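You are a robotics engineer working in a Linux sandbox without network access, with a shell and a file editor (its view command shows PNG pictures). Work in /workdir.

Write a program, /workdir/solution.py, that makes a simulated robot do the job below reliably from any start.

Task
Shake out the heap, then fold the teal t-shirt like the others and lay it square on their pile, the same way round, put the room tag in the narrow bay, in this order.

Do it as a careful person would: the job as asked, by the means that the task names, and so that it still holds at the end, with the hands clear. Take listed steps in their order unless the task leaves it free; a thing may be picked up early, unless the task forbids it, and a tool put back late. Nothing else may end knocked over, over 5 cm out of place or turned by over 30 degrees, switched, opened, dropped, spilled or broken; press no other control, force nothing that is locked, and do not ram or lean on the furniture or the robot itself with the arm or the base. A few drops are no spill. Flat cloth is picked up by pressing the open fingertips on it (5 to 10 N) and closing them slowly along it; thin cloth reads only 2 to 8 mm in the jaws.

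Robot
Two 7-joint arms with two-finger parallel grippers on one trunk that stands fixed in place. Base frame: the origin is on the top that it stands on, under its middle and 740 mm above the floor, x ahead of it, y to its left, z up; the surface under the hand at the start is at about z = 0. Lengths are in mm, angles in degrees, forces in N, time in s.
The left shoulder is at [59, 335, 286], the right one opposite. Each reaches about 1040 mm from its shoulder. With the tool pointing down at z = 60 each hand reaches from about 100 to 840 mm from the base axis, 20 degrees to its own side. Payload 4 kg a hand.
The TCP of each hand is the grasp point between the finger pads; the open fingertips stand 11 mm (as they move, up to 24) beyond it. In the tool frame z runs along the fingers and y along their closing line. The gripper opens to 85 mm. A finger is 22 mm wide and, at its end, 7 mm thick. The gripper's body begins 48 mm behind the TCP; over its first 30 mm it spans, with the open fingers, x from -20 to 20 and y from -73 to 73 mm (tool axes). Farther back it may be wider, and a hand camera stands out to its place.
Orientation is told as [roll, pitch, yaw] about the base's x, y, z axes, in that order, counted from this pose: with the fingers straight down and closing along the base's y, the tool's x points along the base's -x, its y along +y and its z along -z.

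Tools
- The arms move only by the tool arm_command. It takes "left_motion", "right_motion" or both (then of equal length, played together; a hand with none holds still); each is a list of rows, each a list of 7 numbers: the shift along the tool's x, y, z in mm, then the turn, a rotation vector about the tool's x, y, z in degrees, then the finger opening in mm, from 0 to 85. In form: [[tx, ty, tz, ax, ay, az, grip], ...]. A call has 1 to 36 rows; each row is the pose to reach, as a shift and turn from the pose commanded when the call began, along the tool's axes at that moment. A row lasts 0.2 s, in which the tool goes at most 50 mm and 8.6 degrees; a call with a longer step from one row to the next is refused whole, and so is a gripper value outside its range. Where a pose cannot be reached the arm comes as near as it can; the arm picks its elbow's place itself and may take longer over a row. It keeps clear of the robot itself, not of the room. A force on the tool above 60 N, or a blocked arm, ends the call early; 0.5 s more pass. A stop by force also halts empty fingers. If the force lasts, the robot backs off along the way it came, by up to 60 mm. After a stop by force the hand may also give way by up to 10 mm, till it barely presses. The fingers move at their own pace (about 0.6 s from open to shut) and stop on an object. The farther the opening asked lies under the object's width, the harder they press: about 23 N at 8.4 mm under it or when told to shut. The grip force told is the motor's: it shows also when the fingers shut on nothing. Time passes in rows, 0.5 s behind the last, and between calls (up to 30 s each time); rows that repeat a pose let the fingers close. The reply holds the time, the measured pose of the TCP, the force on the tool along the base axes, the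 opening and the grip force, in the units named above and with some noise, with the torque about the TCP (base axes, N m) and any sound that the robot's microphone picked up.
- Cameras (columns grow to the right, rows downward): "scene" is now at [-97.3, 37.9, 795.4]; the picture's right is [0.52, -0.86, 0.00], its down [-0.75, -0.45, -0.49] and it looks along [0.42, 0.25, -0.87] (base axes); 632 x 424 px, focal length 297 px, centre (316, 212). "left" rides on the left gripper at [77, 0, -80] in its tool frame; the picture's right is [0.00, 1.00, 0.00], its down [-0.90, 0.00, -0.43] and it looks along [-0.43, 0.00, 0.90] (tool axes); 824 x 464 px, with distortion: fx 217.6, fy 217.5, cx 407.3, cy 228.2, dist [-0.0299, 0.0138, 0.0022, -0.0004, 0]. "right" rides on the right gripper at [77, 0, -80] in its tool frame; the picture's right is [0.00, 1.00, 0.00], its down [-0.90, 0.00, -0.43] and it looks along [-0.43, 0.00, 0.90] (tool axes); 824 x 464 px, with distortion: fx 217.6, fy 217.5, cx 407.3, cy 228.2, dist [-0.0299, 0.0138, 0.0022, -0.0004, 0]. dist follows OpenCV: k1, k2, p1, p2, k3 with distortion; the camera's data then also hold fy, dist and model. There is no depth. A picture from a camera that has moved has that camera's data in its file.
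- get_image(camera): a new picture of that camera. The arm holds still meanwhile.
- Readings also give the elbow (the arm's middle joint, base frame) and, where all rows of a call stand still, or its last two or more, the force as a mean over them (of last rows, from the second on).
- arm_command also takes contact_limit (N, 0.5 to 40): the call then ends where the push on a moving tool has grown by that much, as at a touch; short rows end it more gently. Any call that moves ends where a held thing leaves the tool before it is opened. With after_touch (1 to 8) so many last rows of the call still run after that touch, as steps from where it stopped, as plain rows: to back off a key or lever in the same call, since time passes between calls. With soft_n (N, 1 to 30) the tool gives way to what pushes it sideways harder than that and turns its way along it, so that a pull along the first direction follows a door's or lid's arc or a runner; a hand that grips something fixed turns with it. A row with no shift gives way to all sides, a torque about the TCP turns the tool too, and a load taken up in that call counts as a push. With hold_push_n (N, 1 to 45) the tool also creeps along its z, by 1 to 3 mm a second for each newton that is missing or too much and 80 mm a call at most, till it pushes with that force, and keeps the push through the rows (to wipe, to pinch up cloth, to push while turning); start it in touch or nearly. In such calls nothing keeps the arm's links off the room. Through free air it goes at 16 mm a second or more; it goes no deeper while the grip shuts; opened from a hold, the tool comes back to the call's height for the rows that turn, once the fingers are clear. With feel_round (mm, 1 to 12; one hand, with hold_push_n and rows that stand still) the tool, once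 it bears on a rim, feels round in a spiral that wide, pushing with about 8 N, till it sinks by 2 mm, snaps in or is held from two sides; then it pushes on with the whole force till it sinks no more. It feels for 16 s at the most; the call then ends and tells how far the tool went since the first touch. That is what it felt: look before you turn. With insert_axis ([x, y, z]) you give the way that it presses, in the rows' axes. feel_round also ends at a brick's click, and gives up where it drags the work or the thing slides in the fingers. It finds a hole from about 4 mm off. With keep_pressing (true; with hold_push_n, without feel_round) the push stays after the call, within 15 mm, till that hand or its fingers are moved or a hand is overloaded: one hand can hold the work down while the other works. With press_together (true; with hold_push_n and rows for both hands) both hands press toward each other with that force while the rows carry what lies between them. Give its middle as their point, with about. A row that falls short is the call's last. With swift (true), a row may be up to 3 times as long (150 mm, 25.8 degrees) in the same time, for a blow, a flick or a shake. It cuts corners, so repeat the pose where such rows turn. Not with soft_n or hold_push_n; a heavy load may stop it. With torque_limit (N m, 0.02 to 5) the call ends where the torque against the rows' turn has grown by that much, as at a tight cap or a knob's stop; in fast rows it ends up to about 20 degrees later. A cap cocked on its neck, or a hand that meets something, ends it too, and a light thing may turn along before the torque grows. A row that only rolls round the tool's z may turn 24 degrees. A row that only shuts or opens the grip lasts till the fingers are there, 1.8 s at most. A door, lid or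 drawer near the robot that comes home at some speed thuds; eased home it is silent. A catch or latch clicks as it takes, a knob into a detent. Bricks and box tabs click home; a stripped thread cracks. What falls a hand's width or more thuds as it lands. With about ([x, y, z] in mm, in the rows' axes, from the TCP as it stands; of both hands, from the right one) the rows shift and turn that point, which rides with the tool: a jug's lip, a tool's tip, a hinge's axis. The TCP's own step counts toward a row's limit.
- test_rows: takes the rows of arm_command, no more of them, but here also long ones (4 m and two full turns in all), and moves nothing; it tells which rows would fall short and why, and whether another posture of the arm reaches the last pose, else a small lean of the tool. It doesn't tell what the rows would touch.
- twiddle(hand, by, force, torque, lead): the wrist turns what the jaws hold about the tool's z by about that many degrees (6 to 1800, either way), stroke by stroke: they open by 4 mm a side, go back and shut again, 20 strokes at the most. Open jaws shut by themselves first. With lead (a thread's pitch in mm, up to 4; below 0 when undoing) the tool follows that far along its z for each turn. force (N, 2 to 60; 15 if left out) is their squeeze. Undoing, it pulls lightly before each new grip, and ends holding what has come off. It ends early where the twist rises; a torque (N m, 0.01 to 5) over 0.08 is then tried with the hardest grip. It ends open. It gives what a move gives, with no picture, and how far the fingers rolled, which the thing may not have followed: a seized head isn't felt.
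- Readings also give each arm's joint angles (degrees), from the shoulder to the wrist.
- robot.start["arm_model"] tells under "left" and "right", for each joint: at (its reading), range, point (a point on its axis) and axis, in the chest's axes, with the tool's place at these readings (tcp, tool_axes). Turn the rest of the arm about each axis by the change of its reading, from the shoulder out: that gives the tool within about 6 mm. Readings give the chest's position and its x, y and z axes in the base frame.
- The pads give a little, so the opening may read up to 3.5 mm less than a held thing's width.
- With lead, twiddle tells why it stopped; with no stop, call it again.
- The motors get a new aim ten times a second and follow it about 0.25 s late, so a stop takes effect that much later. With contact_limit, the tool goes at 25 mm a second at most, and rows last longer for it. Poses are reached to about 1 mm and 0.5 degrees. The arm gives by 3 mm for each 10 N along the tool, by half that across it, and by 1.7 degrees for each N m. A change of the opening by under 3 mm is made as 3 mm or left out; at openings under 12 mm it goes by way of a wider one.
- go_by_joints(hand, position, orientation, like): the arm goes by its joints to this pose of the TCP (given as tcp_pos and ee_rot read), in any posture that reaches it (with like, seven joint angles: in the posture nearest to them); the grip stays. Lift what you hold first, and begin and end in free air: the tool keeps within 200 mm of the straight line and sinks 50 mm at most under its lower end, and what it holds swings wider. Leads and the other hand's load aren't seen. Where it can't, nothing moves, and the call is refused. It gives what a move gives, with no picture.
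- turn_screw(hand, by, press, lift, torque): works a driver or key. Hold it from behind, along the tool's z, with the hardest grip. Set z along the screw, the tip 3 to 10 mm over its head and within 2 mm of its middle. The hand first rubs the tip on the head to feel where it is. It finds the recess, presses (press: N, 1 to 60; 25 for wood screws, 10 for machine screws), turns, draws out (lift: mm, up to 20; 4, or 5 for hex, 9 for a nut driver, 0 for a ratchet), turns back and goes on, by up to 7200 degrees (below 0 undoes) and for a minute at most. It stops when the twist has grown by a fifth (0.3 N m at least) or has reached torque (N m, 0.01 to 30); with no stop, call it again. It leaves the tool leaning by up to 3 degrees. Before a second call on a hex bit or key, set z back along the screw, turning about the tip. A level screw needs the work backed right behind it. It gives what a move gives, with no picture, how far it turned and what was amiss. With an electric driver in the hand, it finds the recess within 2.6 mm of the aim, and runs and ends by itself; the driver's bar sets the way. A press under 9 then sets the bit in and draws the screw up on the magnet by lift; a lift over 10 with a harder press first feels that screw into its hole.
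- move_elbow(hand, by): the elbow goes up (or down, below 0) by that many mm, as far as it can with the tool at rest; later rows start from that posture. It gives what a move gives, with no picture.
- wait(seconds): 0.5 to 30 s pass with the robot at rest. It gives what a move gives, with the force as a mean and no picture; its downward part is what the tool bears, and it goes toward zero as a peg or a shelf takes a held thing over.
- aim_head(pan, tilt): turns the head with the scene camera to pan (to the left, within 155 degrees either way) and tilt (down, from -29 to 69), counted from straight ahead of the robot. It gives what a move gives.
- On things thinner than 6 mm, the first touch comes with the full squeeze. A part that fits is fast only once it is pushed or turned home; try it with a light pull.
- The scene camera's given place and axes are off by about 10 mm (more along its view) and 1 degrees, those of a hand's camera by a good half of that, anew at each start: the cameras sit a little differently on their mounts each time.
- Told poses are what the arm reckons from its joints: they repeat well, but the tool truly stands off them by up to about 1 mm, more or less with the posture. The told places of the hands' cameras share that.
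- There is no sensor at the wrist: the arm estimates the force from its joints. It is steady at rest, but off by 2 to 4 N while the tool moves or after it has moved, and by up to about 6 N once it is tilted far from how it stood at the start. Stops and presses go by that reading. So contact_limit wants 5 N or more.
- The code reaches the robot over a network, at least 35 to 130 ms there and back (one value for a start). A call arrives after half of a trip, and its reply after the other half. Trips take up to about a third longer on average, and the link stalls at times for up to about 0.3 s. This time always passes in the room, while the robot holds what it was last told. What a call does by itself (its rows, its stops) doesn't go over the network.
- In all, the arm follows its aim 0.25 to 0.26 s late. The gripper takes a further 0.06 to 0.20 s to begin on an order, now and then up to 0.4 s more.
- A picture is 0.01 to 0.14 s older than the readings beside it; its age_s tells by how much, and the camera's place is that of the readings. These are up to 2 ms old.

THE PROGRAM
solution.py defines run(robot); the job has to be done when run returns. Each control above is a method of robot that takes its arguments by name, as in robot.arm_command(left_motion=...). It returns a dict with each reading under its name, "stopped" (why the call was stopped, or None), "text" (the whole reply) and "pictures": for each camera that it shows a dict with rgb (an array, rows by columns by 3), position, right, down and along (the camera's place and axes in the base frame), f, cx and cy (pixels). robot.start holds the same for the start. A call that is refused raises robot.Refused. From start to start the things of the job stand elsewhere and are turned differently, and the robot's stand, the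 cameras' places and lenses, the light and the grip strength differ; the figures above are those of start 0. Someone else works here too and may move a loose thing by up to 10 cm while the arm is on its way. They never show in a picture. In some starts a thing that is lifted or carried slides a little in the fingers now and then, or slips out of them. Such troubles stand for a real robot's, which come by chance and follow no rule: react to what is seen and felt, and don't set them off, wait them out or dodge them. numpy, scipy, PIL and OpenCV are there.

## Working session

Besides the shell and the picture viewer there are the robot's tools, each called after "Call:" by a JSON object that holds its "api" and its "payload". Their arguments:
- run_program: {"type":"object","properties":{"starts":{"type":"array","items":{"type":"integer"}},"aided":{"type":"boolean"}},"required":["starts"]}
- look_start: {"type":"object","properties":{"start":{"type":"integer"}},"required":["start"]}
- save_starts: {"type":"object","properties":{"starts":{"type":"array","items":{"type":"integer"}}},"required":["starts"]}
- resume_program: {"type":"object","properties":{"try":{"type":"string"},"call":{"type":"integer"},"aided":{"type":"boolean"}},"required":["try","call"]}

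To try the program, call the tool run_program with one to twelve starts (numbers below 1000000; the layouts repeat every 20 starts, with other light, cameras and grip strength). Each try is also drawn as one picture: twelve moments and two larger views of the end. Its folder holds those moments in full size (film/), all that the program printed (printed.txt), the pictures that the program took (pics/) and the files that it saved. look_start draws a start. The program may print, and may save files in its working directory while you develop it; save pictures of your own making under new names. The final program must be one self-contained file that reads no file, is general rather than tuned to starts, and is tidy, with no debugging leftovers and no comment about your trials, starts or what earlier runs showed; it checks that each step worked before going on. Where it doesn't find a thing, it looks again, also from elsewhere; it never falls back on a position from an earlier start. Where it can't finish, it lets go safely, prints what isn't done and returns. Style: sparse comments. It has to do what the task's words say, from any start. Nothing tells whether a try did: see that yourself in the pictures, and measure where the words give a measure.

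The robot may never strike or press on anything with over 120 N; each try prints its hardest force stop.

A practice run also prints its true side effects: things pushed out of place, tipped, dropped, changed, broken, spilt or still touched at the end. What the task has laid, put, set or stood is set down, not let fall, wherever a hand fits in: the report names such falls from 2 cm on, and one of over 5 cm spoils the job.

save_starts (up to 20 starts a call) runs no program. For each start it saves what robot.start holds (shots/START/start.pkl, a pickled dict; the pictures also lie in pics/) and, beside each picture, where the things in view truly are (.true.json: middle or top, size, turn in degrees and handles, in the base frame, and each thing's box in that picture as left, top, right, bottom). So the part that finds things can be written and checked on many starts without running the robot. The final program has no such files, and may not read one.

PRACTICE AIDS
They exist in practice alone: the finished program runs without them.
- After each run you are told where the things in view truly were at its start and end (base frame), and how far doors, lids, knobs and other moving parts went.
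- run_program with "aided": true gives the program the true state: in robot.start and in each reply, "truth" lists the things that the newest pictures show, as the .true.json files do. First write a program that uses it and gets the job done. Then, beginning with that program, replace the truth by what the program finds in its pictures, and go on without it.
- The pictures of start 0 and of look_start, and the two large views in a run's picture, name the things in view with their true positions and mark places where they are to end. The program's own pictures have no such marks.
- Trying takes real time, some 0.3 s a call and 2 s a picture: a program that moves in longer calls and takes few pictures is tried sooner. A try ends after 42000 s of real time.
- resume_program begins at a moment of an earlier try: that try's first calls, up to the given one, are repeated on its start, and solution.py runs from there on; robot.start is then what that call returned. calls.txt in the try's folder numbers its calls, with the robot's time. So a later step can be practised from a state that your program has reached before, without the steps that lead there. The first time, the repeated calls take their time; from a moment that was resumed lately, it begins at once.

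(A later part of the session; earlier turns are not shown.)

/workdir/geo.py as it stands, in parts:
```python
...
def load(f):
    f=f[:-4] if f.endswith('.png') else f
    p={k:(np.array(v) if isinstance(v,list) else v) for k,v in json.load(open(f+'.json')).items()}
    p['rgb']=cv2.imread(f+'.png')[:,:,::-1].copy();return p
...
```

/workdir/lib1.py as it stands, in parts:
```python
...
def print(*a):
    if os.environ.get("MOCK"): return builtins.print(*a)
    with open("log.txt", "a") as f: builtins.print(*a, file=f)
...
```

```bash
cd /workdir; cat src/debug.py src/vision.py
```

```text
import os, time, pickle  #DBG
_T0 = time.time()  #DBG
def log(*a):  #DBG
    if os.environ.get("MOCK"): return print(*a)  #DBG
    with open("log.txt", "a") as f: print("[%d]" % (time.time() - _T0), *a, file=f)  #DBG
_N = [0]  #DBG
def snap(name, im, marks=(), lines=()):  #DBG
    im = np.ascontiguousarray(im[:, :, ::-1])  #DBG
    for l in lines: cv2.polylines(im, [np.round(to_cells(l)).astype(np.int32)], True, (0, 0, 255), 1)  #DBG
    for m in marks: cv2.circle(im, tuple(np.round(to_cells(m)).astype(int).tolist()), 2, (0, 255, 255), -1)  #DBG
    _N[0] += 1  #DBG
    cv2.imwrite(os.environ.get("MOCK", ".") + "/s%02d_%s.jpg" % (_N[0], name), im)  #DBG


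CELL, MAP_ORIGIN, MAP_SIZE = 1.5, np.array([-150.0, -600.0]), (800, 1050)
MAP_XY = MAP_ORIGIN + CELL * np.stack(np.meshgrid(*map(np.arange, MAP_SIZE), indexing="ij"), -1)


def to_cells(xy):
    """Base x, y as OpenCV's column, row of the map."""
    return ((np.asarray(xy, float) - MAP_ORIGIN) / CELL)[..., ::-1]


def to_base(cells):
    return MAP_ORIGIN + CELL * np.asarray(cells, float)[..., ::-1]


def disc(radius):
    size = 2 * int(round(radius / CELL)) + 1
    return cv2.getStructuringElement(cv2.MORPH_ELLIPSE, (size, size))


class View:
    """A picture with its camera's place, corrected by a shift and a turn on the mount."""

    def __init__(self, camera, picture, mount=np.zeros(6)):
        self.camera, self.picture = camera, picture
        told = np.array([picture["right"], picture["down"], picture["along"]], float).T
        self.position = np.asarray(picture["position"], float) + told @ mount[:3]
        self.axes = told @ Rotation.from_rotvec(mount[3:], degrees=True).as_matrix()
        self.focal = np.array([picture["f"], picture.get("fy", picture["f"])])
        self.centre = np.array([picture["cx"], picture["cy"]])

    def rays(self, xy, z=0.0):
        local = (xy - self.position[:2]) @ self.axes[:2] + (z - self.position[2]) * self.axes[2]
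        return local / np.maximum(local[..., 2:], 1.0)

    def meet(self, rays, z=0.0):
        d = rays @ self.axes.T
        return self.position[:2] + d[..., :2] * (z - self.position[2]) / d[..., 2:]

    def sample(self, xy, z=0.0):
        """The colours at these places of a level plane, and where they can be seen."""
        rays = self.rays(xy, z).astype(np.float32)
        x, y = np.clip(rays[..., 0], -3, 3), np.clip(rays[..., 1], -3, 3)
        k1, k2, p1, p2, k3 = map(float, self.picture.get("dist", np.zeros(5)))
        r2 = x * x + y * y
        gain = 1 + r2 * (k1 + r2 * (k2 + r2 * k3))
        u = np.float32(self.centre[0] + self.focal[0] * (x * gain + 2 * p1 * x * y + p2 * (r2 + 2 * x * x)))
        v = np.float32(self.centre[1] + self.focal[1] * (y * gain + p1 * (r2 + 2 * y * y) + 2 * p2 * x * y))
        rgb = np.ascontiguousarray(self.picture["rgb"], np.uint8)
        seen = (u > 1) & (u < rgb.shape[1] - 2) & (v > 1) & (v < rgb.shape[0] - 2)
        if self.camera != "scene":
            seen &= y < 0.2  # the fingers fill the rest
        return cv2.remap(rgb, u, v, cv2.INTER_CUBIC), seen

    def top(self, z=0.0):
        return self.sample(MAP_XY, z)


def chroma(rgb):
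    f = cv2.GaussianBlur(rgb.astype(np.float32), (0, 0), 1.0) + 4
    return np.log(f[..., 0] / f[..., 1]), np.log(f[..., 1] / f[..., 2]), f[..., 1]


def wood_mask(rgb, seen):
    red, yellow, light = chroma(rgb)
    warm = seen & (red > 0.05) & (red < 0.55) & (yellow > 0.1) & (yellow < 0.8) & (light > 60)
    if not warm.any():
        return warm.astype(np.uint8)
    wood = seen & (abs(red - np.median(red[warm])) < 0.12) & (abs(yellow - np.median(yellow[warm])) < 0.2)
    return cv2.morphologyEx(wood.astype(np.uint8), cv2.MORPH_CLOSE, disc(5))


def teal_mask(rgb):
    f = cv2.GaussianBlur(rgb.astype(np.float32), (0, 0), 0.7)
    r, g, b = f[..., 0], f[..., 1], f[..., 2]
    teal = ((g + b) / 2 - r) / (r + g + b + 20)
    core = (teal > 0.1) & (b > 0.72 * g) & (g > 0.68 * b)
    core = cv2.morphologyEx(core.astype(np.uint8), cv2.MORPH_OPEN, disc(1.5))
    return (cv2.dilate(core, disc(4.5)) > 0) & (teal > 0.02)


def outline_of(mask, least=0.0):
    """The largest patch's outline, anticlockwise, a point every 3 mm."""
    contours = cv2.findContours(mask.astype(np.uint8), cv2.RETR_EXTERNAL, cv2.CHAIN_APPROX_NONE)[0]
    if not contours or max(map(cv2.contourArea, contours)) * CELL ** 2 <= least:
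        return None
    points = to_base(max(contours, key=cv2.contourArea)[:, 0])
    if cv2.contourArea(points.astype(np.float32), True) < 0:
        points = points[::-1]
    points = sum(np.roll(points, k, 0) for k in range(-1, 2)) / 3
    points = np.vstack([points, points[:1]])
    run = np.r_[0, np.cumsum(np.linalg.norm(np.diff(points, axis=0), axis=1))]
    at = np.linspace(0, run[-1], int(run[-1] / 3), endpoint=False)
    return np.stack([np.interp(at, run, points[:, k]) for k in (0, 1)], 1)


def area_of(outline):
    return cv2.contourArea(outline.astype(np.float32))


def middle_of(outline):
    m = cv2.moments(outline.astype(np.float32))
    return np.array([m["m10"], m["m01"]]) / m["m00"]


def inward_at(outline, i, reach=7):
    return left_of(unit(outline[(i + reach) % len(outline)] - outline[i - reach]))


def grain_of(view):
    rgb, seen = view.top()
    seen &= np.linalg.norm(MAP_XY - view.position[:2], axis=-1) < 1.3 * view.position[2]
    light = np.log(chroma(rgb)[2])
    return light - cv2.GaussianBlur(light, (0, 0), 6), cv2.erode(wood_mask(rgb, seen), np.ones((45, 45)))


def match_grain(a, b, half=20, search=16):
    """Pairs of places at which two maps show the same marks in the wood."""
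    rim = half + search
    both = np.pad((a[1] & b[1])[rim + 1:-rim - 1, rim + 1:-rim - 1], rim + 1)
    marks = cv2.goodFeaturesToTrack(a[0], 50, 0.02, 22, mask=both, blockSize=15)
    pairs = []
    for c, r in [] if marks is None else marks.reshape(-1, 2).astype(int):
        score = cv2.matchTemplate(b[0][r - rim:r + rim + 1, c - rim:c + rim + 1],
                                  a[0][r - half:r + half + 1, c - half:c + half + 1], cv2.TM_CCOEFF_NORMED)
        i, j = np.unravel_index(score.argmax(), score.shape)
        best = score[i, j]
        if best < 0.6 or not (0 < i < 2 * search and 0 < j < 2 * search):
            continue
        fine = [(hi - lo) / (4 * best - 2 * hi - 2 * lo + 1e-9)
                for lo, hi in ((score[i - 1, j], score[i + 1, j]), (score[i, j - 1], score[i, j + 1]))]
        score[max(i - 4, 0):i + 5, max(j - 4, 0):j + 5] = -1
        if best - score.max() > 0.06:
            pairs.append([MAP_XY[r, c], MAP_XY[r, c] + CELL * (np.array([i, j]) + fine - search)])
    return np.array(pairs).reshape(-1, 2, 2)


class Eyes:
    CAMERAS = ("left", "right", "scene")

    def __init__(self, robot):
        self.robot = robot
        self.mount = {c: np.zeros(6) for c in self.CAMERAS}

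    def view(self, camera, picture=None):
        if picture is None:
            reply = self.robot.get_image(camera=camera)
            picture = reply["pictures"][camera]
            for t in reply.get("truth", []):  #DBG
                if "teal" in t["name"]: self.truth = t; log("TRUTH", camera, np.array(t["own_corners"] + [t["neck"]]).astype(int).tolist(), t["lies_open"], t["top_z"], t["corners"])  #DBG
        return View(camera, picture, self.mount[camera])

    def calibrate(self, views):
        """Find how the cameras sit on their mounts, so that all views agree on the table's grain."""
        spread = np.array([8, 8, 8, 0.8, 0.8, 0.8])
        for loss in ("soft_l1", "cauchy"):
            grains = [grain_of(v) for v in views]
            ties = []
            for i, j in itertools.combinations(range(len(views)), 2):
                pairs = match_grain(grains[i], grains[j])
                if len(pairs):
                    ties.append((i, j, views[i].rays(pairs[:, 0]), views[j].rays(pairs[:, 1])))

            def misfit(x):
                mount = dict(zip(self.CAMERAS, x.reshape(3, 6)))
                moved = [View(v.camera, v.picture, mount[v.camera]) for v in views]
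                gaps = [(moved[i].meet(a) - moved[j].meet(b)).ravel() for i, j, a, b in ties]
                return np.concatenate(gaps + [(x.reshape(3, 6) / spread).ravel()])

            fit = least_squares(misfit, np.ravel([self.mount[c] for c in self.CAMERAS]), loss=loss)
            self.mount = dict(zip(self.CAMERAS, fit.x.reshape(3, 6)))
            views = [self.view(v.camera, v.picture) for v in views]
        log("CALIB", len(fit.fun) // 2, np.median(abs(fit.fun)).round(2), fit.x.reshape(3, 6).round(2).tolist())  #DBG
        return views


def teal_outline(views, z=4.0):
    """The outline of what every view that sees a place shows as teal."""
    teal, bare = np.zeros(MAP_SIZE, bool), np.zeros(MAP_SIZE, bool)
    for view in views:
        rgb, seen = view.top(z)
        mask = teal_mask(rgb)
        red, yellow, _ = chroma(rgb)
        teal |= seen & mask
        bare |= seen & ~mask & (red > 0.02) & (yellow > 0.1)
    return outline_of(cv2.morphologyEx((teal & ~bare).astype(np.uint8), cv2.MORPH_OPEN, disc(3)), 3000)
```

```bash
cd /workdir; cat exp/e4.py; cat mock0.py trymock.py
```

```text
def uv(u, v):
    return np.array([u - v, u + v]) / 2 ** 0.5


def pinch(arms, grasps, z=0.0):
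    """grasps: hand -> (place of the finger that stays, way to the other finger, opening, yaw, lean)."""
    start = {}
    for h, (xy, way, opening, yaw, lean) in grasps.items():
        centre = xy + way * opening / 2
        lean = easy_lean(h, np.r_[centre, 25], direction(yaw)) if lean is None else lean
        tilt = np.radians(np.hypot(*lean))
        start[h] = arms.aim(h, centre - unit(lean) * (22 * np.sin(tilt) - 11 * (1 - np.cos(tilt))), z + tip_depth(opening, lean) + 4, yaw, opening, lean)
    up = np.r_[0, 0, 1, 0, 0, 0, 0]
    arms.go({h: [p + 90 * up] for h, p in start.items()}, pace=90)
    arms.go({h: [p + 15 * up, p] for h, p in start.items()})
    rows = {}
    for h, (xy, way, opening, yaw, lean) in grasps.items():
        p = start[h].copy(); p[2] = arms.pose[h][2]
        rows[h] = [p] * 3 + [p + np.r_[-way * opening / 2 * f, 0, 0, -opening * f, 0, 0] for f in (0.25, 0.5, 0.75, 1, 1.02)]
    arms.play(rows, hold_push_n=7)


def let_go(arms, ways, opening=36, press=False):
    paths = {}
    for h, way in ways.items():
        p = arms.pose[h].copy()
        dz = tip_depth(opening) - tip_depth(0) if press else 0
        q = p + np.r_[way * opening / 2, dz, 0, opening - p[GRIP], 0, 0]
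        paths[h] = [(p + q) / 2, q, q + [0, 0, 1, 0, 0, 0, 0], q + [0, 0, 20, 0, 0, 0, 0], q + [0, 0, 66, 0, 0, 0, 0]]
    arms.go(paths)


def shake(poses):
    return [poses + [0, 0, dz, 0, 0, 0, 0] for dz in (0, -70, -70, 0, 0, -70, -70, 0, 0)]


def survey(arms, eyes, centre, axis, name, z=4.0, height=370):
    d = direction(axis)
    at = {"left": centre + 20 * d + 130 * left_of(d), "right": centre + 20 * d - 130 * left_of(d)}
    arms.go({h: [arms.aim(h, z=max(arms.pose[h][2], 160), lean=arms.pose[h][LEAN]), arms.aim(h, at[h], height, easy_yaw(h, axis + 180, [(at[h], 0)], 360))] for h in HANDS}, pace=100)
    views = [eyes.view(h) for h in HANDS]
    outline = teal_outline(views, z)
    snap(name, views[0].top(z)[0], lines=[outline])
    snap(name + "R", views[1].top(z)[0])
    return outline


def lay(arms, end, axis, half, length, yaws, z_end, hang=None):
    d, n = direction(axis), left_of(direction(axis))
    paths = {}
    for h, side in (("left", 1), ("right", -1)):
        def at(back, z):
            return arms.aim(h, end - back * d + side * half * n, z, yaws[h])
        top = at(length - 110, length + 90)
        first = arms.aim(h, z=220, lean=arms.pose[h][LEAN])
        first[:2] += 0.3 * (top[:2] - first[:2])
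        paths[h] = [first] + shake(top) + [at(length + 45, length + 60), at(length + 45, length + 30)]
    arms.go(paths, pace=80)
    paths = {}
    for h, side in (("left", 1), ("right", -1)):
        paths[h] = [at(length - 15, length - 10), at(length * 0.6, length * 0.5 + 10), at(length * 0.3, length * 0.2 + 20), at(45, 50), at(0, z_end + 4), at(0, z_end)]
    return arms.go(paths)


VAR = {(417, 468): (125, "along", "out", "hem", "fold"), (384, 495): (125, "across", "on", "collar", "fold"), (427, 460): (100, "along", "on", "hem", "fold"),
       (398, 484): (150, "along", "out", "hem", "open"), (433, 535): (100, "across", "out", "collar", "fold"), (492, 527): (150, "across", "on", "hem", "fold")}


def run(robot):
    arms, eyes = Arms(robot), Eyes(robot)
    half, smode, side_mode, half_mode, carry_mode = VAR[tuple(int(round(x)) for x in robot.start["left_tcp_pos"][:2])]
    log("VARIANT", half, smode, side_mode, half_mode, carry_mode)
    T = {t["name"]: t for t in robot.start["truth"]}
    bay = T["narrow bay"]; pile_axis = bay["yaw"] + 90.7
    pile = np.array(bay["top"][:2]) + 153 * direction(pile_axis)
    views = [eyes.view(c, p) for c, p in robot.start["pictures"].items()]
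    for l, r in (((430, 330, 330, -90), (330, -100, 300, -70)), ((330, 200, 260, -180), (330, -120, 330, -160)), ((400, 200, 330, -270), (330, -150, 280, -250))):
        arms.go({h: [arms.aim(h, p[:2], p[2], p[3])] for h, p in (("left", l), ("right", r))}, pace=100)
        views += [eyes.view(h) for h in HANDS]
    views = eyes.calibrate(views)
    c = middle_of(teal_outline([v for v in views if v.camera == "left"]))
    arms.go({"left": [arms.aim("left", c + [30, 0], 250, -180)], "right": [arms.aim("right", (330, -330), 330, -135)]}, pace=100)
    v = eyes.view("left")
    heap = teal_outline([v, views[2] if views[2].camera == "left" else views[1]])
    c = middle_of(heap)
    long = np.linalg.eigh(np.cov(heap.T))[1][:, 1]; long *= np.sign(long @ c)
    far = heap[(heap - c) @ long > ((heap - c) @ long).max() - 25].mean(0)
    i = np.argmin(np.linalg.norm(heap - far, axis=1)); inward = inward_at(heap, i, 10)
    p = heap[i] + 13 * inward
    snap("heap", v.top(4)[0], [p], [heap])
    yaw = easy_yaw("left", heading(inward), [(p, 0)], 360)
    pinch(arms, {"left": (p - 25 * left_of(inward), left_of(inward), 50, yaw, None)}, 3)
    A, B = uv(190, -290), uv(540, 60)
    top = arms.aim("left", (400, 200), 570, yaw)
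    dyaw = yaw + 0
    arms.go({"left": [arms.aim("left", p + 60 * inward, 250), arms.aim("left", p + 130 * inward - [0, 40], 480)] + shake(top) + [arms.aim("left", A, 500)]}, pace=80)
    ryaw = -180
    arms.go({"left": [arms.aim("left", A + 0.12 * (B - A), 440), arms.aim("left", A + 0.6 * (B - A), 190), arms.aim("left", B, 55)],
             "right": [arms.aim("right", (330, -330), 330), arms.aim("right", (330, -250), 300, -120), arms.aim("right", A + [0, 30], 230, -90)]}, pace=60)
    v = eyes.view("right"); strip = teal_outline([v])
    hand = arms.xy("left"); i = np.argmax(np.linalg.norm(strip - hand, axis=1)); inward = unit(hand - strip[i])
    p = strip[i] + 13 * inward; span = np.hypot(np.linalg.norm(p - hand), 30)
    snap("strip", v.top(4)[0], [p], [strip]); log("span", span)
    pinch(arms, {"right": (p - 20 * left_of(inward), left_of(inward), 40, easy_yaw("right", heading(inward), [(p, 0)], 360) if False else wrap(heading(inward)) - 180, None)}, 2)
    turn = wrap(135 - heading(hand - p))
    lay(arms, uv(500, -225), 45, 0.485 * span, 300, {h: arms.pose[h][YAW] + (turn if h == "right" else -45) for h in HANDS}, 30)
    let_go(arms, {h: np.zeros(2) for h in HANDS}, 50)
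    centre, axis = uv(330, -200), 45
    o = survey(arms, eyes, centre, axis, "diag")

    N = np.array(eyes.truth["neck"][:2], float)
    i0 = np.argmin(np.linalg.norm(o - N, axis=1)); idx = {}
    for h, step in (("left", -1), ("right", 1)):
        i = i0
        while np.linalg.norm(o[i % len(o)] - o[i0]) < half: i += step
        idx[h] = i % len(o)
    if (o[idx["left"]] - o[idx["right"]])[1] < 0: idx = {"left": idx["right"], "right": idx["left"]}
    line = unit(o[idx["left"]] - o[idx["right"]]); turn = wrap(axis + 90 - heading(line))
    end = uv(505, -205); n = left_of(direction(axis)); grasps = {}
    for h, side in (("left", 1), ("right", -1)):
        inward = inward_at(o, idx[h])
        if smode == "along":
            way = side * line; xy = o[idx[h]] + 13 * inward - 18 * way
        else:
            way = -unit(left_of(line) * np.sign(left_of(line) @ inward)); xy = o[idx[h]] - 27 * way
        yaw = easy_yaw(h, heading(way) - 90, [(xy, 0), (end + side * half * n, turn), (uv(80, -205) + side * half * n, turn)])
        grasps[h] = (xy, way, 36, yaw, None)
    snap("shoulders", eyes.view("left").top(4)[0], [g[0] for g in grasps.values()] + [N], [o])
    pinch(arms, grasps, 1)
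    gap = np.linalg.norm(arms.xy("left") - arms.xy("right"))
    lay(arms, end, axis, gap / 2, 380, {h: arms.pose[h][YAW] + turn for h in HANDS}, 26 if smode == "along" else 29)
    eyes.view("scene")
    let_go(arms, {"left": n, "right": -n} if smode == "along" else {h: direction(axis) for h in HANDS}, 36, smode == "along")
    o = survey(arms, eyes, centre, axis, "flat")
    pickle.dump((o, eyes.truth), open(os.environ.get("MOCK", ".") + "/flat.pkl", "wb"))

    K = np.array(eyes.truth["own_corners"], float)[:, :2]; N = np.array(eyes.truth["neck"][:2], float)
    d = unit(N - K[:2].mean(0)); n = left_of(d); axis = heading(d)
    y = (o - N) @ d; top, bottom = y.max(), y.min()
    low = o[(y > bottom + 40) & (y < bottom + 150)]; x = (low - N) @ n
    mid = (np.median(x[x > 0]) + np.median(x[x < 0])) / 2
    O = N + top * d + mid / 2 * n
    log("length", top - bottom, "width", np.median(x[x > 0]) - np.median(x[x < 0]), "axis", axis, "mid", mid)
    if not (330 < top - bottom < 480) or abs(axis - 45) > 30: return
    depth, opening = (27, 38) if side_mode == "out" else (34, 28)
    for side in (-1, 1):
        x, y = side * (o - O) @ n, (o - O) @ d
        hem_y = y[x > 110].min() + 22
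        hem_x = x[abs(y - hem_y) < 12].max()
        k = np.argmax(np.where(y > -260, x, 0))
        pts = {"right": (hem_x - depth, hem_y), "left": (x[k] - depth - 5, y[k] + 5)}
        way = side * n
        grasps = {}
        for h, (px, py) in pts.items():
            xy = O + px * way + py * d
            grasps[h] = (xy, way, opening, easy_yaw(h, axis + 180, [(xy, 0)], 360), -15 * d if h == "right" and side == 1 else None)
        log("side", side, pts)
        pinch(arms, grasps, 1)
        paths = {}
        for h, (px, py) in pts.items():
            p = arms.pose[h].copy(); r = px - 93 - 2
            paths[h] = [p + np.r_[-way * r * (1 - np.cos(a)), 0.75 * r * np.sin(a) + 8 * min(1, a), 0, 0, 0, 0] for a in np.radians([20, 45, 70, 95, 120, 145, 165, 180])]
        arms.go(paths)
        let_go(arms, {h: -way for h in HANDS}, 36)
        o = survey(arms, eyes, centre, axis, "side%d" % side, 6)
    x, y = (o - O) @ n, (o - O) @ d
    log("strip x", [(int(a), x[abs(y - a) < 10].min().round(), x[abs(y - a) < 10].max().round()) for a in np.linspace(y.min() + 15, -40, 6)], "y", y.min(), y.max())
    crease = y.max() - 229
    grasps, rad = {}, {}
    for h, side in (("left", 1), ("right", -1)):
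        near = abs(x - side * 66) < 10
        way = -d if half_mode == "hem" else d
        py = y[near].min() + depth if half_mode == "hem" else y[near].max() - depth
        xy = O + side * 66 * n + py * d
        rad[h] = abs(py - crease) - 5
        grasps[h] = (xy, way, opening, easy_yaw(h, axis + 90, [(xy, 0)], 360), -side * n * (6 if h == "left" else 18))
    pinch(arms, grasps, 3)
    paths = {}
    for h in HANDS:
        p = arms.pose[h].copy(); r = rad[h]
        paths[h] = [p + np.r_[-way * r * (1 - np.cos(a)), 0.7 * r * np.sin(a) + 14 * min(1, a), 0, 0, 0, 0] for a in np.radians([15, 35, 55, 75, 95, 115, 135, 152, 167, 180])]
    arms.go(paths)
    let_go(arms, {h: -way for h in HANDS}, 36)
    o = survey(arms, eyes, O - (115 if half_mode == "hem" else 330) * d, axis, "half", 10, 300)
    x, y = (o - O) @ n, (o - O) @ d
    log("package x", x.min(), x.max(), "y", y.min(), y.max())
    mx = (np.percentile(x, 8) + np.percentile(x, 92)) / 2
    if carry_mode == "open": way = d
    edge = (y[abs(x - mx) < 15] * (way @ d)).max() * (way @ d)
    depth, opening = (30, 42) if carry_mode == "fold" else (50, 60)
    xy = O + mx * n + edge * d - depth * way
    turn = wrap(pile_axis - axis - 180) if carry_mode == "fold" else wrap(pile_axis - axis)
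    yaw = easy_yaw("left", axis + 90, [(xy, 0), (pile, turn)])
    arms.go({"right": [arms.aim("right", (300, -330), 300)]}, pace=100)
    pinch(arms, {"left": (xy, way, opening, yaw, None)}, 6)
    e = direction(pile_axis) * (1 if carry_mode == "fold" else -1)
    goal = pile - (114 - 18) * e
    p0 = arms.xy("left")
    arms.go({"left": [arms.aim("left", p0 - 25 * way, 90), arms.aim("left", p0 - 90 * way, 200), arms.aim("left", p0 - 150 * way, 310, yaw + turn / 3), arms.aim("left", goal + 270 * e, 320, yaw + turn)]}, pace=60)
    eyes.view("right"); eyes.view("scene")
    arms.go({"left": [arms.aim("left", goal + b * e, z) for b, z in ((255, 275), (200, 235), (130, 170), (60, 115), (20, 92), (0, 84))]}, pace=40)
    let_go(arms, {"left": -e}, 42)
    arms.go({"left": [arms.aim("left", z=200), arms.aim("left", pile + [-10, 0], 260)]}, pace=100)
    v = eyes.view("left"); o = teal_outline([v], 60); e = direction(pile_axis)
    snap("final", v.top(60)[0], lines=[o, np.array([pile + a * 114.5 * e + b * 94.5 * left_of(e) for a, b in ((1, 1), (1, -1), (-1, -1), (-1, 1))])])
    eyes.view("right")
    log("final", ((o - pile) @ e).min(), ((o - pile) @ e).max(), ((o - pile) @ left_of(e)).min(), ((o - pile) @ left_of(e)).max())
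"""Kinematics-only stand-in for the robot: reports reach errors and clearances."""
import pickle,json,glob,sys,numpy as np
from kin import *
R0=np.diag([-1.,1,-1])
class Mock:
    class Refused(Exception):pass
    def __init__(s,n):
        s.start=pickle.load(open(f'/workdir/shots/{n}/start.pkl','rb'))
        T={}
        for f in glob.glob(f'/workdir/shots/{n}/pics/*.true.json'):
            for t in json.load(open(f))['things']: T[t['name']]=t
        s.truth=s.start['truth']=list(T.values())
        s.arm={h:Arm(s.start['arm_model'][h]) for h in('left','right')}
        s.w={'left':85.,'right':85.};s.t=0;s.hook=None
    def reply(s,**k):
        d={'t':s.t,'stopped':None,'text':'','truth':s.truth,'pictures':{}}
        for h,a in s.arm.items():
            p,R,P,A=a.fk(a.q)
            d.update({h+'_tcp_pos':list(p.round(1)),h+'_ee_rot':list(Rot.from_matrix(R@R0).as_euler('xyz',degrees=True)),h+'_width':max(s.w[h],4),h+'_contact_force':[0,0,0],h+'_finger_force':0,h+'_joint angles':list(a.q),h+'_elbow':list(P[3])})
        d.update(k);return d
    def arm_command(s,left_motion=None,right_motion=None,**kw):
        M={h:m for h,m in(('left',left_motion),('right',right_motion)) if m}
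        base={h:s.arm[h].fk(s.arm[h].q)[:2] for h in M};n=len(list(M.values())[0]);assert n<=36
        k=3 if kw.get('swift') else 1;worst={}
        for h,m in M.items():
            m=np.array([[0]*7]+m);assert np.linalg.norm(np.diff(m[:,:3],axis=0),axis=1).max()<=50*k
            r=Rot.from_rotvec(m[:,3:6],degrees=True);d=(r[:-1].inv()*r[1:]).as_rotvec(degrees=True)
            assert np.linalg.norm(d,axis=1).max()<=8.6*k,d
        for i in range(n):
            for h,m in M.items():
                p=base[h][0]+base[h][1]@m[i][:3];R=base[h][1]@Rot.from_rotvec(m[i][3:6],degrees=True).as_matrix()
                a=s.arm[h];q,e,er,P=a.ik(p,R);dq=np.abs(q-a.q).max();a.q=q;s.w[h]=m[i][6]
                if e>3 or er>2 or dq>25*k: worst[h]=(i,n,p.round(),round(e),round(er),round(dq),q.round())
        for h,w in worst.items():print('  !!SHORT',h,*w)
        s.t+=0.2*n+0.9
        return s.reply()
    def get_image(s,camera): return dict(stopped=None,text='',truth=s.truth,pictures={camera:s.start['pictures'][camera]})
    def aim_head(s,pan,tilt): return s.reply()
    def wait(s,seconds): s.t+=seconds;return s.reply()
import sys,numpy as np,importlib.util
from mock0 import Mock
spec=importlib.util.spec_from_file_location('s','solution.py');S=importlib.util.module_from_spec(spec);spec.loader.exec_module(S)
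for n in map(int,sys.argv[1:]):
    m=Mock(n);gi=m.get_image
    def get_image(camera):
        t=[t for t in m.truth if 'teal' in t['name']][0];p=m.arm['left'].fk(m.arm['left'].q)[0]
        if p[2]>600: t['own_corners']=[list(p-[0,0,620]),list(p-[0,0,450]),list(p-[0,0,500]),list(p-[0,0,500])]
        elif m.t>20: t['own_corners']=[[340,-130,0],[340,0,0],[380,-20,0],[380,-20,0]];t['centre']=[350,150,0]
        return gi(camera)
    m.get_image=get_image
    S.run(m)
```

```bash
cd /workdir; cat kin.py geo.py sheet.py; ls runs/005_start6 runs/005_start6/pics | head -80; python3 -c "
import json,glob
for f in sorted(glob.glob('shots/3/pics/*.true.json'))[:1]:
    for t in json.load(open(f))['things']: print(t)
"
```

```text
import numpy as np, pickle
from scipy.spatial.transform import Rotation as Rot
def axrot(a,t):
    K=np.array([[0,-a[2],a[1]],[a[2],0,-a[0]],[-a[1],a[0],0]])
    return np.eye(3)+np.sin(t)*K+(1-np.cos(t))*K@K
class Arm:
    def __init__(s,m,chest=(0,0,285.9)):
        s.q0=np.array(m['at']); s.lim=np.array(m['range']); s.P=np.array(m['point'])+chest
        s.A=np.array(m['axis']); s.A/=np.linalg.norm(s.A,axis=1)[:,None]
        s.tcp=np.array(m['tcp'])+chest; s.R=Rot.from_matrix(np.array(m['tool_axes']).T).as_matrix()
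        s.q=s.q0.copy()
    def fk(s,q):
        R=np.eye(3);t=np.zeros(3);P=[];A=[]
        for i in range(7):
            P.append(R@s.P[i]+t);A.append(R@s.A[i])
            Q=axrot(s.A[i],np.radians(q[i]-s.q0[i]))
            t=t+R@(s.P[i]-Q@s.P[i]);R=R@Q
        return R@s.tcp+t,R@s.R,np.array(P),np.array(A)
    def ik(s,p,R,q=None,it=30):
        q=(s.q if q is None else q).copy()
        for k in range(it):
            x,Q,P,A=s.fk(q)
            e=np.r_[(p-x)/300,Rot.from_matrix(R@Q.T).as_rotvec()]
            J=np.vstack([np.cross(A,x-P).T/300,A.T])
            if k>4 and np.linalg.norm(e)<1e-3: break
            mid=s.lim.mean(1);half=(s.lim[:,1]-s.lim[:,0])/2;r=(q-mid)/half
            g=-0.15*np.sign(r)*np.clip(np.abs(r)-0.85,0,1)*3
            g+=0.02*np.cross(A,P[3]-P)[:,2]/300*(np.arange(7)<3)
            free=np.ones(7,bool)
            for _ in range(3):
                Jf=J*free
                Jp=Jf.T@np.linalg.inv(Jf@Jf.T+1e-3*np.eye(6))
                dq=Jp@e+((np.eye(7)-np.linalg.pinv(Jf)@Jf)@(g*free) if k<4 else 0)
                dq=np.degrees(dq);dq*=min(1,10/(np.abs(dq).max()+1e-9))
                hit=((q+dq<s.lim[:,0])|(q+dq>s.lim[:,1]))&free
                if not hit.any():break
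                free&=~hit
            q=np.clip(q+dq,s.lim[:,0],s.lim[:,1])
        x,Q,P,A=s.fk(q)
        return q,np.linalg.norm(p-x),np.degrees(Rot.from_matrix(R@Q.T).magnitude()),P
import numpy as np, cv2
def project(p,P):
    P=np.asarray(P,float); d=P-p['position']
    x=d@p['right']; y=d@p['down']; z=d@p['along']
    z=np.where(z<1,np.nan,z)
    x=x/z;y=y/z
    if 'dist' in p:
        k1,k2,p1,p2,k3=p['dist']; r2=x*x+y*y
        q=1+k1*r2+k2*r2*r2+k3*r2**3
        x,y=x*q+2*p1*x*y+p2*(r2+2*x*x), y*q+p1*(r2+2*y*y)+2*p2*x*y
    return np.stack([p['cx']+p['f']*x,p['cy']+p.get('fy',p['f'])*y],-1)
def ortho(p,x0,x1,y0,y1,z=0,s=1.0):
    xs=np.arange(x1,x0,-s); ys=np.arange(y1,y0,-s)
    X,Y=np.meshgrid(xs,ys,indexing='ij')
    uv=np.nan_to_num(project(p,np.stack([X,Y,X*0+z],-1)),nan=-1).astype(np.float32)
    return cv2.remap(p['rgb'],uv[...,0],uv[...,1],cv2.INTER_CUBIC)
import json,glob
def load(f):
    f=f[:-4] if f.endswith('.png') else f
    p={k:(np.array(v) if isinstance(v,list) else v) for k,v in json.load(open(f+'.json')).items()}
    p['rgb']=cv2.imread(f+'.png')[:,:,::-1].copy();return p
def ortho_uv(p,u0,u1,v0,v1,z=0,s=1.0):
    U,V=np.meshgrid(np.arange(u1,u0,-s),np.arange(v1,v0,-s),indexing='ij')
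    uv=np.nan_to_num(project(p,np.stack([(U-V)/2**.5,(U+V)/2**.5,U*0+z],-1)),nan=-1).astype(np.float32)
    return cv2.remap(p['rgb'],uv[...,0],uv[...,1],cv2.INTER_CUBIC)
def touv(P):
    P=np.asarray(P,float);return np.stack([(P[...,0]+P[...,1])/2**.5,(P[...,1]-P[...,0])/2**.5],-1)
import sys,glob,cv2,numpy as np,os
def sheet(files,out,w=400,cols=5):
    ims=[]
    for f in files:
        im=cv2.imread(f) if isinstance(f,str) else f
        h=int(w*0.62); s=min(w/im.shape[1],h/im.shape[0]); r=cv2.resize(im,None,fx=s,fy=s,interpolation=cv2.INTER_AREA)
        c=np.zeros((h,w,3),np.uint8); c[:r.shape[0],:r.shape[1]]=r[:h,:w]
        if isinstance(f,str): cv2.putText(c,f.split('/')[1][-7:]+' '+os.path.basename(f)[:-4],(4,14),0,0.45,(0,0,255),1)
        ims.append(c)
    while len(ims)%cols: ims.append(ims[0]*0)
    cv2.imwrite(out,np.vstack([np.hstack(ims[i:i+cols]) for i in range(0,len(ims),cols)]))
if __name__=='__main__':
    fs=[f for f in sorted(glob.glob(sys.argv[1]+'/pics/*.png')) if '000_' not in f]
    sheet(fs,'view/a.png')
runs/005_start6:
calls.txt
film
film.png
log.txt
pics
printed.txt
solution.py

runs/005_start6/pics:
000_left.json
000_left.png
000_right.json
000_right.png
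000_scene.json
000_scene.png
002_left.json
002_left.png
004_left.json
004_left.png
009_left.json
009_left.png
012_scene.json
012_scene.png
013_right.json
013_right.png
014_left.json
014_left.png
016_scene.json
016_scene.png
017_right.json
017_right.png
020_scene.json
020_scene.png
021_left.json
021_left.png
022_right.json
022_right.png
024_right.json
024_right.png
028_right.json
028_right.png
030_scene.json
030_scene.png
031_left.json
031_left.png
032_right.json
032_right.png
034_scene.json
034_scene.png
035_left.json
035_left.png
036_right.json
036_right.png
039_scene.json
039_scene.png
041_scene.json
041_scene.png
042_left.json
042_left.png
043_right.json
043_right.png
{'name': 'teal t-shirt', 'centre': [510.0, 636.0, 32.0], 'corners': [[617.0, 566.0, 9.0], [617.0, 656.0, 2.0], [396.0, 678.0, 3.0], [398.0, 621.0, 4.0]], 'top_z': 111.0, 'own_corners': [[448.0, 587.0, 1.0], [503.0, 635.0, 1.0], [607.0, 582.0, 1.0], [422.0, 668.0, 1.0]], 'lies_open': 0.21, 'neck': [592.0, 665.0, 5.0], 'box': [440, 159, 538, 267]}
{'name': 'room tag', 'centre': [167.0, -228.0, 9.0], 'size': [75.0, 32.0, 17.0], 'yaw': 25.0, 'tilt': 0, 'foot_top_z': [0.0, 17.0]}
{'name': 'narrow bay', 'top': [720.0, 234.0, 6.0], 'size': [212.0, 54.0], 'yaw': 41.0}
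{'name': 'folded yellow t-shirt', 'centre': [621.0, 351.0, 37.0], 'size': [189.0, 229.0, 21.0], 'yaw': 42.0, 'tilt': 0, 'foot_top_z': [27.0, 48.0], 'box': [294, 213, 411, 311]}
{'name': 'folded red t-shirt', 'centre': [617.0, 357.0, 16.0], 'size': [189.0, 229.0, 21.0], 'yaw': 41.0, 'tilt': 0, 'foot_top_z': [4.0, 28.0], 'box': [297, 207, 410, 265]}
{'name': 'washing tray', 'centre': [636.0, 329.0, 9.0], 'size': [226.0, 320.0, 18.0], 'yaw': 41.0, 'tilt': 0, 'foot_top_z': [0.0, 18.0], 'box': [264, 184, 431, 327]}
{'name': 'red tape gun', 'centre': [338.0, 756.0, 29.0], 'size': [307.0, 125.0, 58.0], 'yaw': 45.0, 'tilt': 0, 'foot_top_z': [0.0, 58.0], 'handles': [[284.0, 677.0, 29.0]], 'box': [511, 49, 642, 215]}
```

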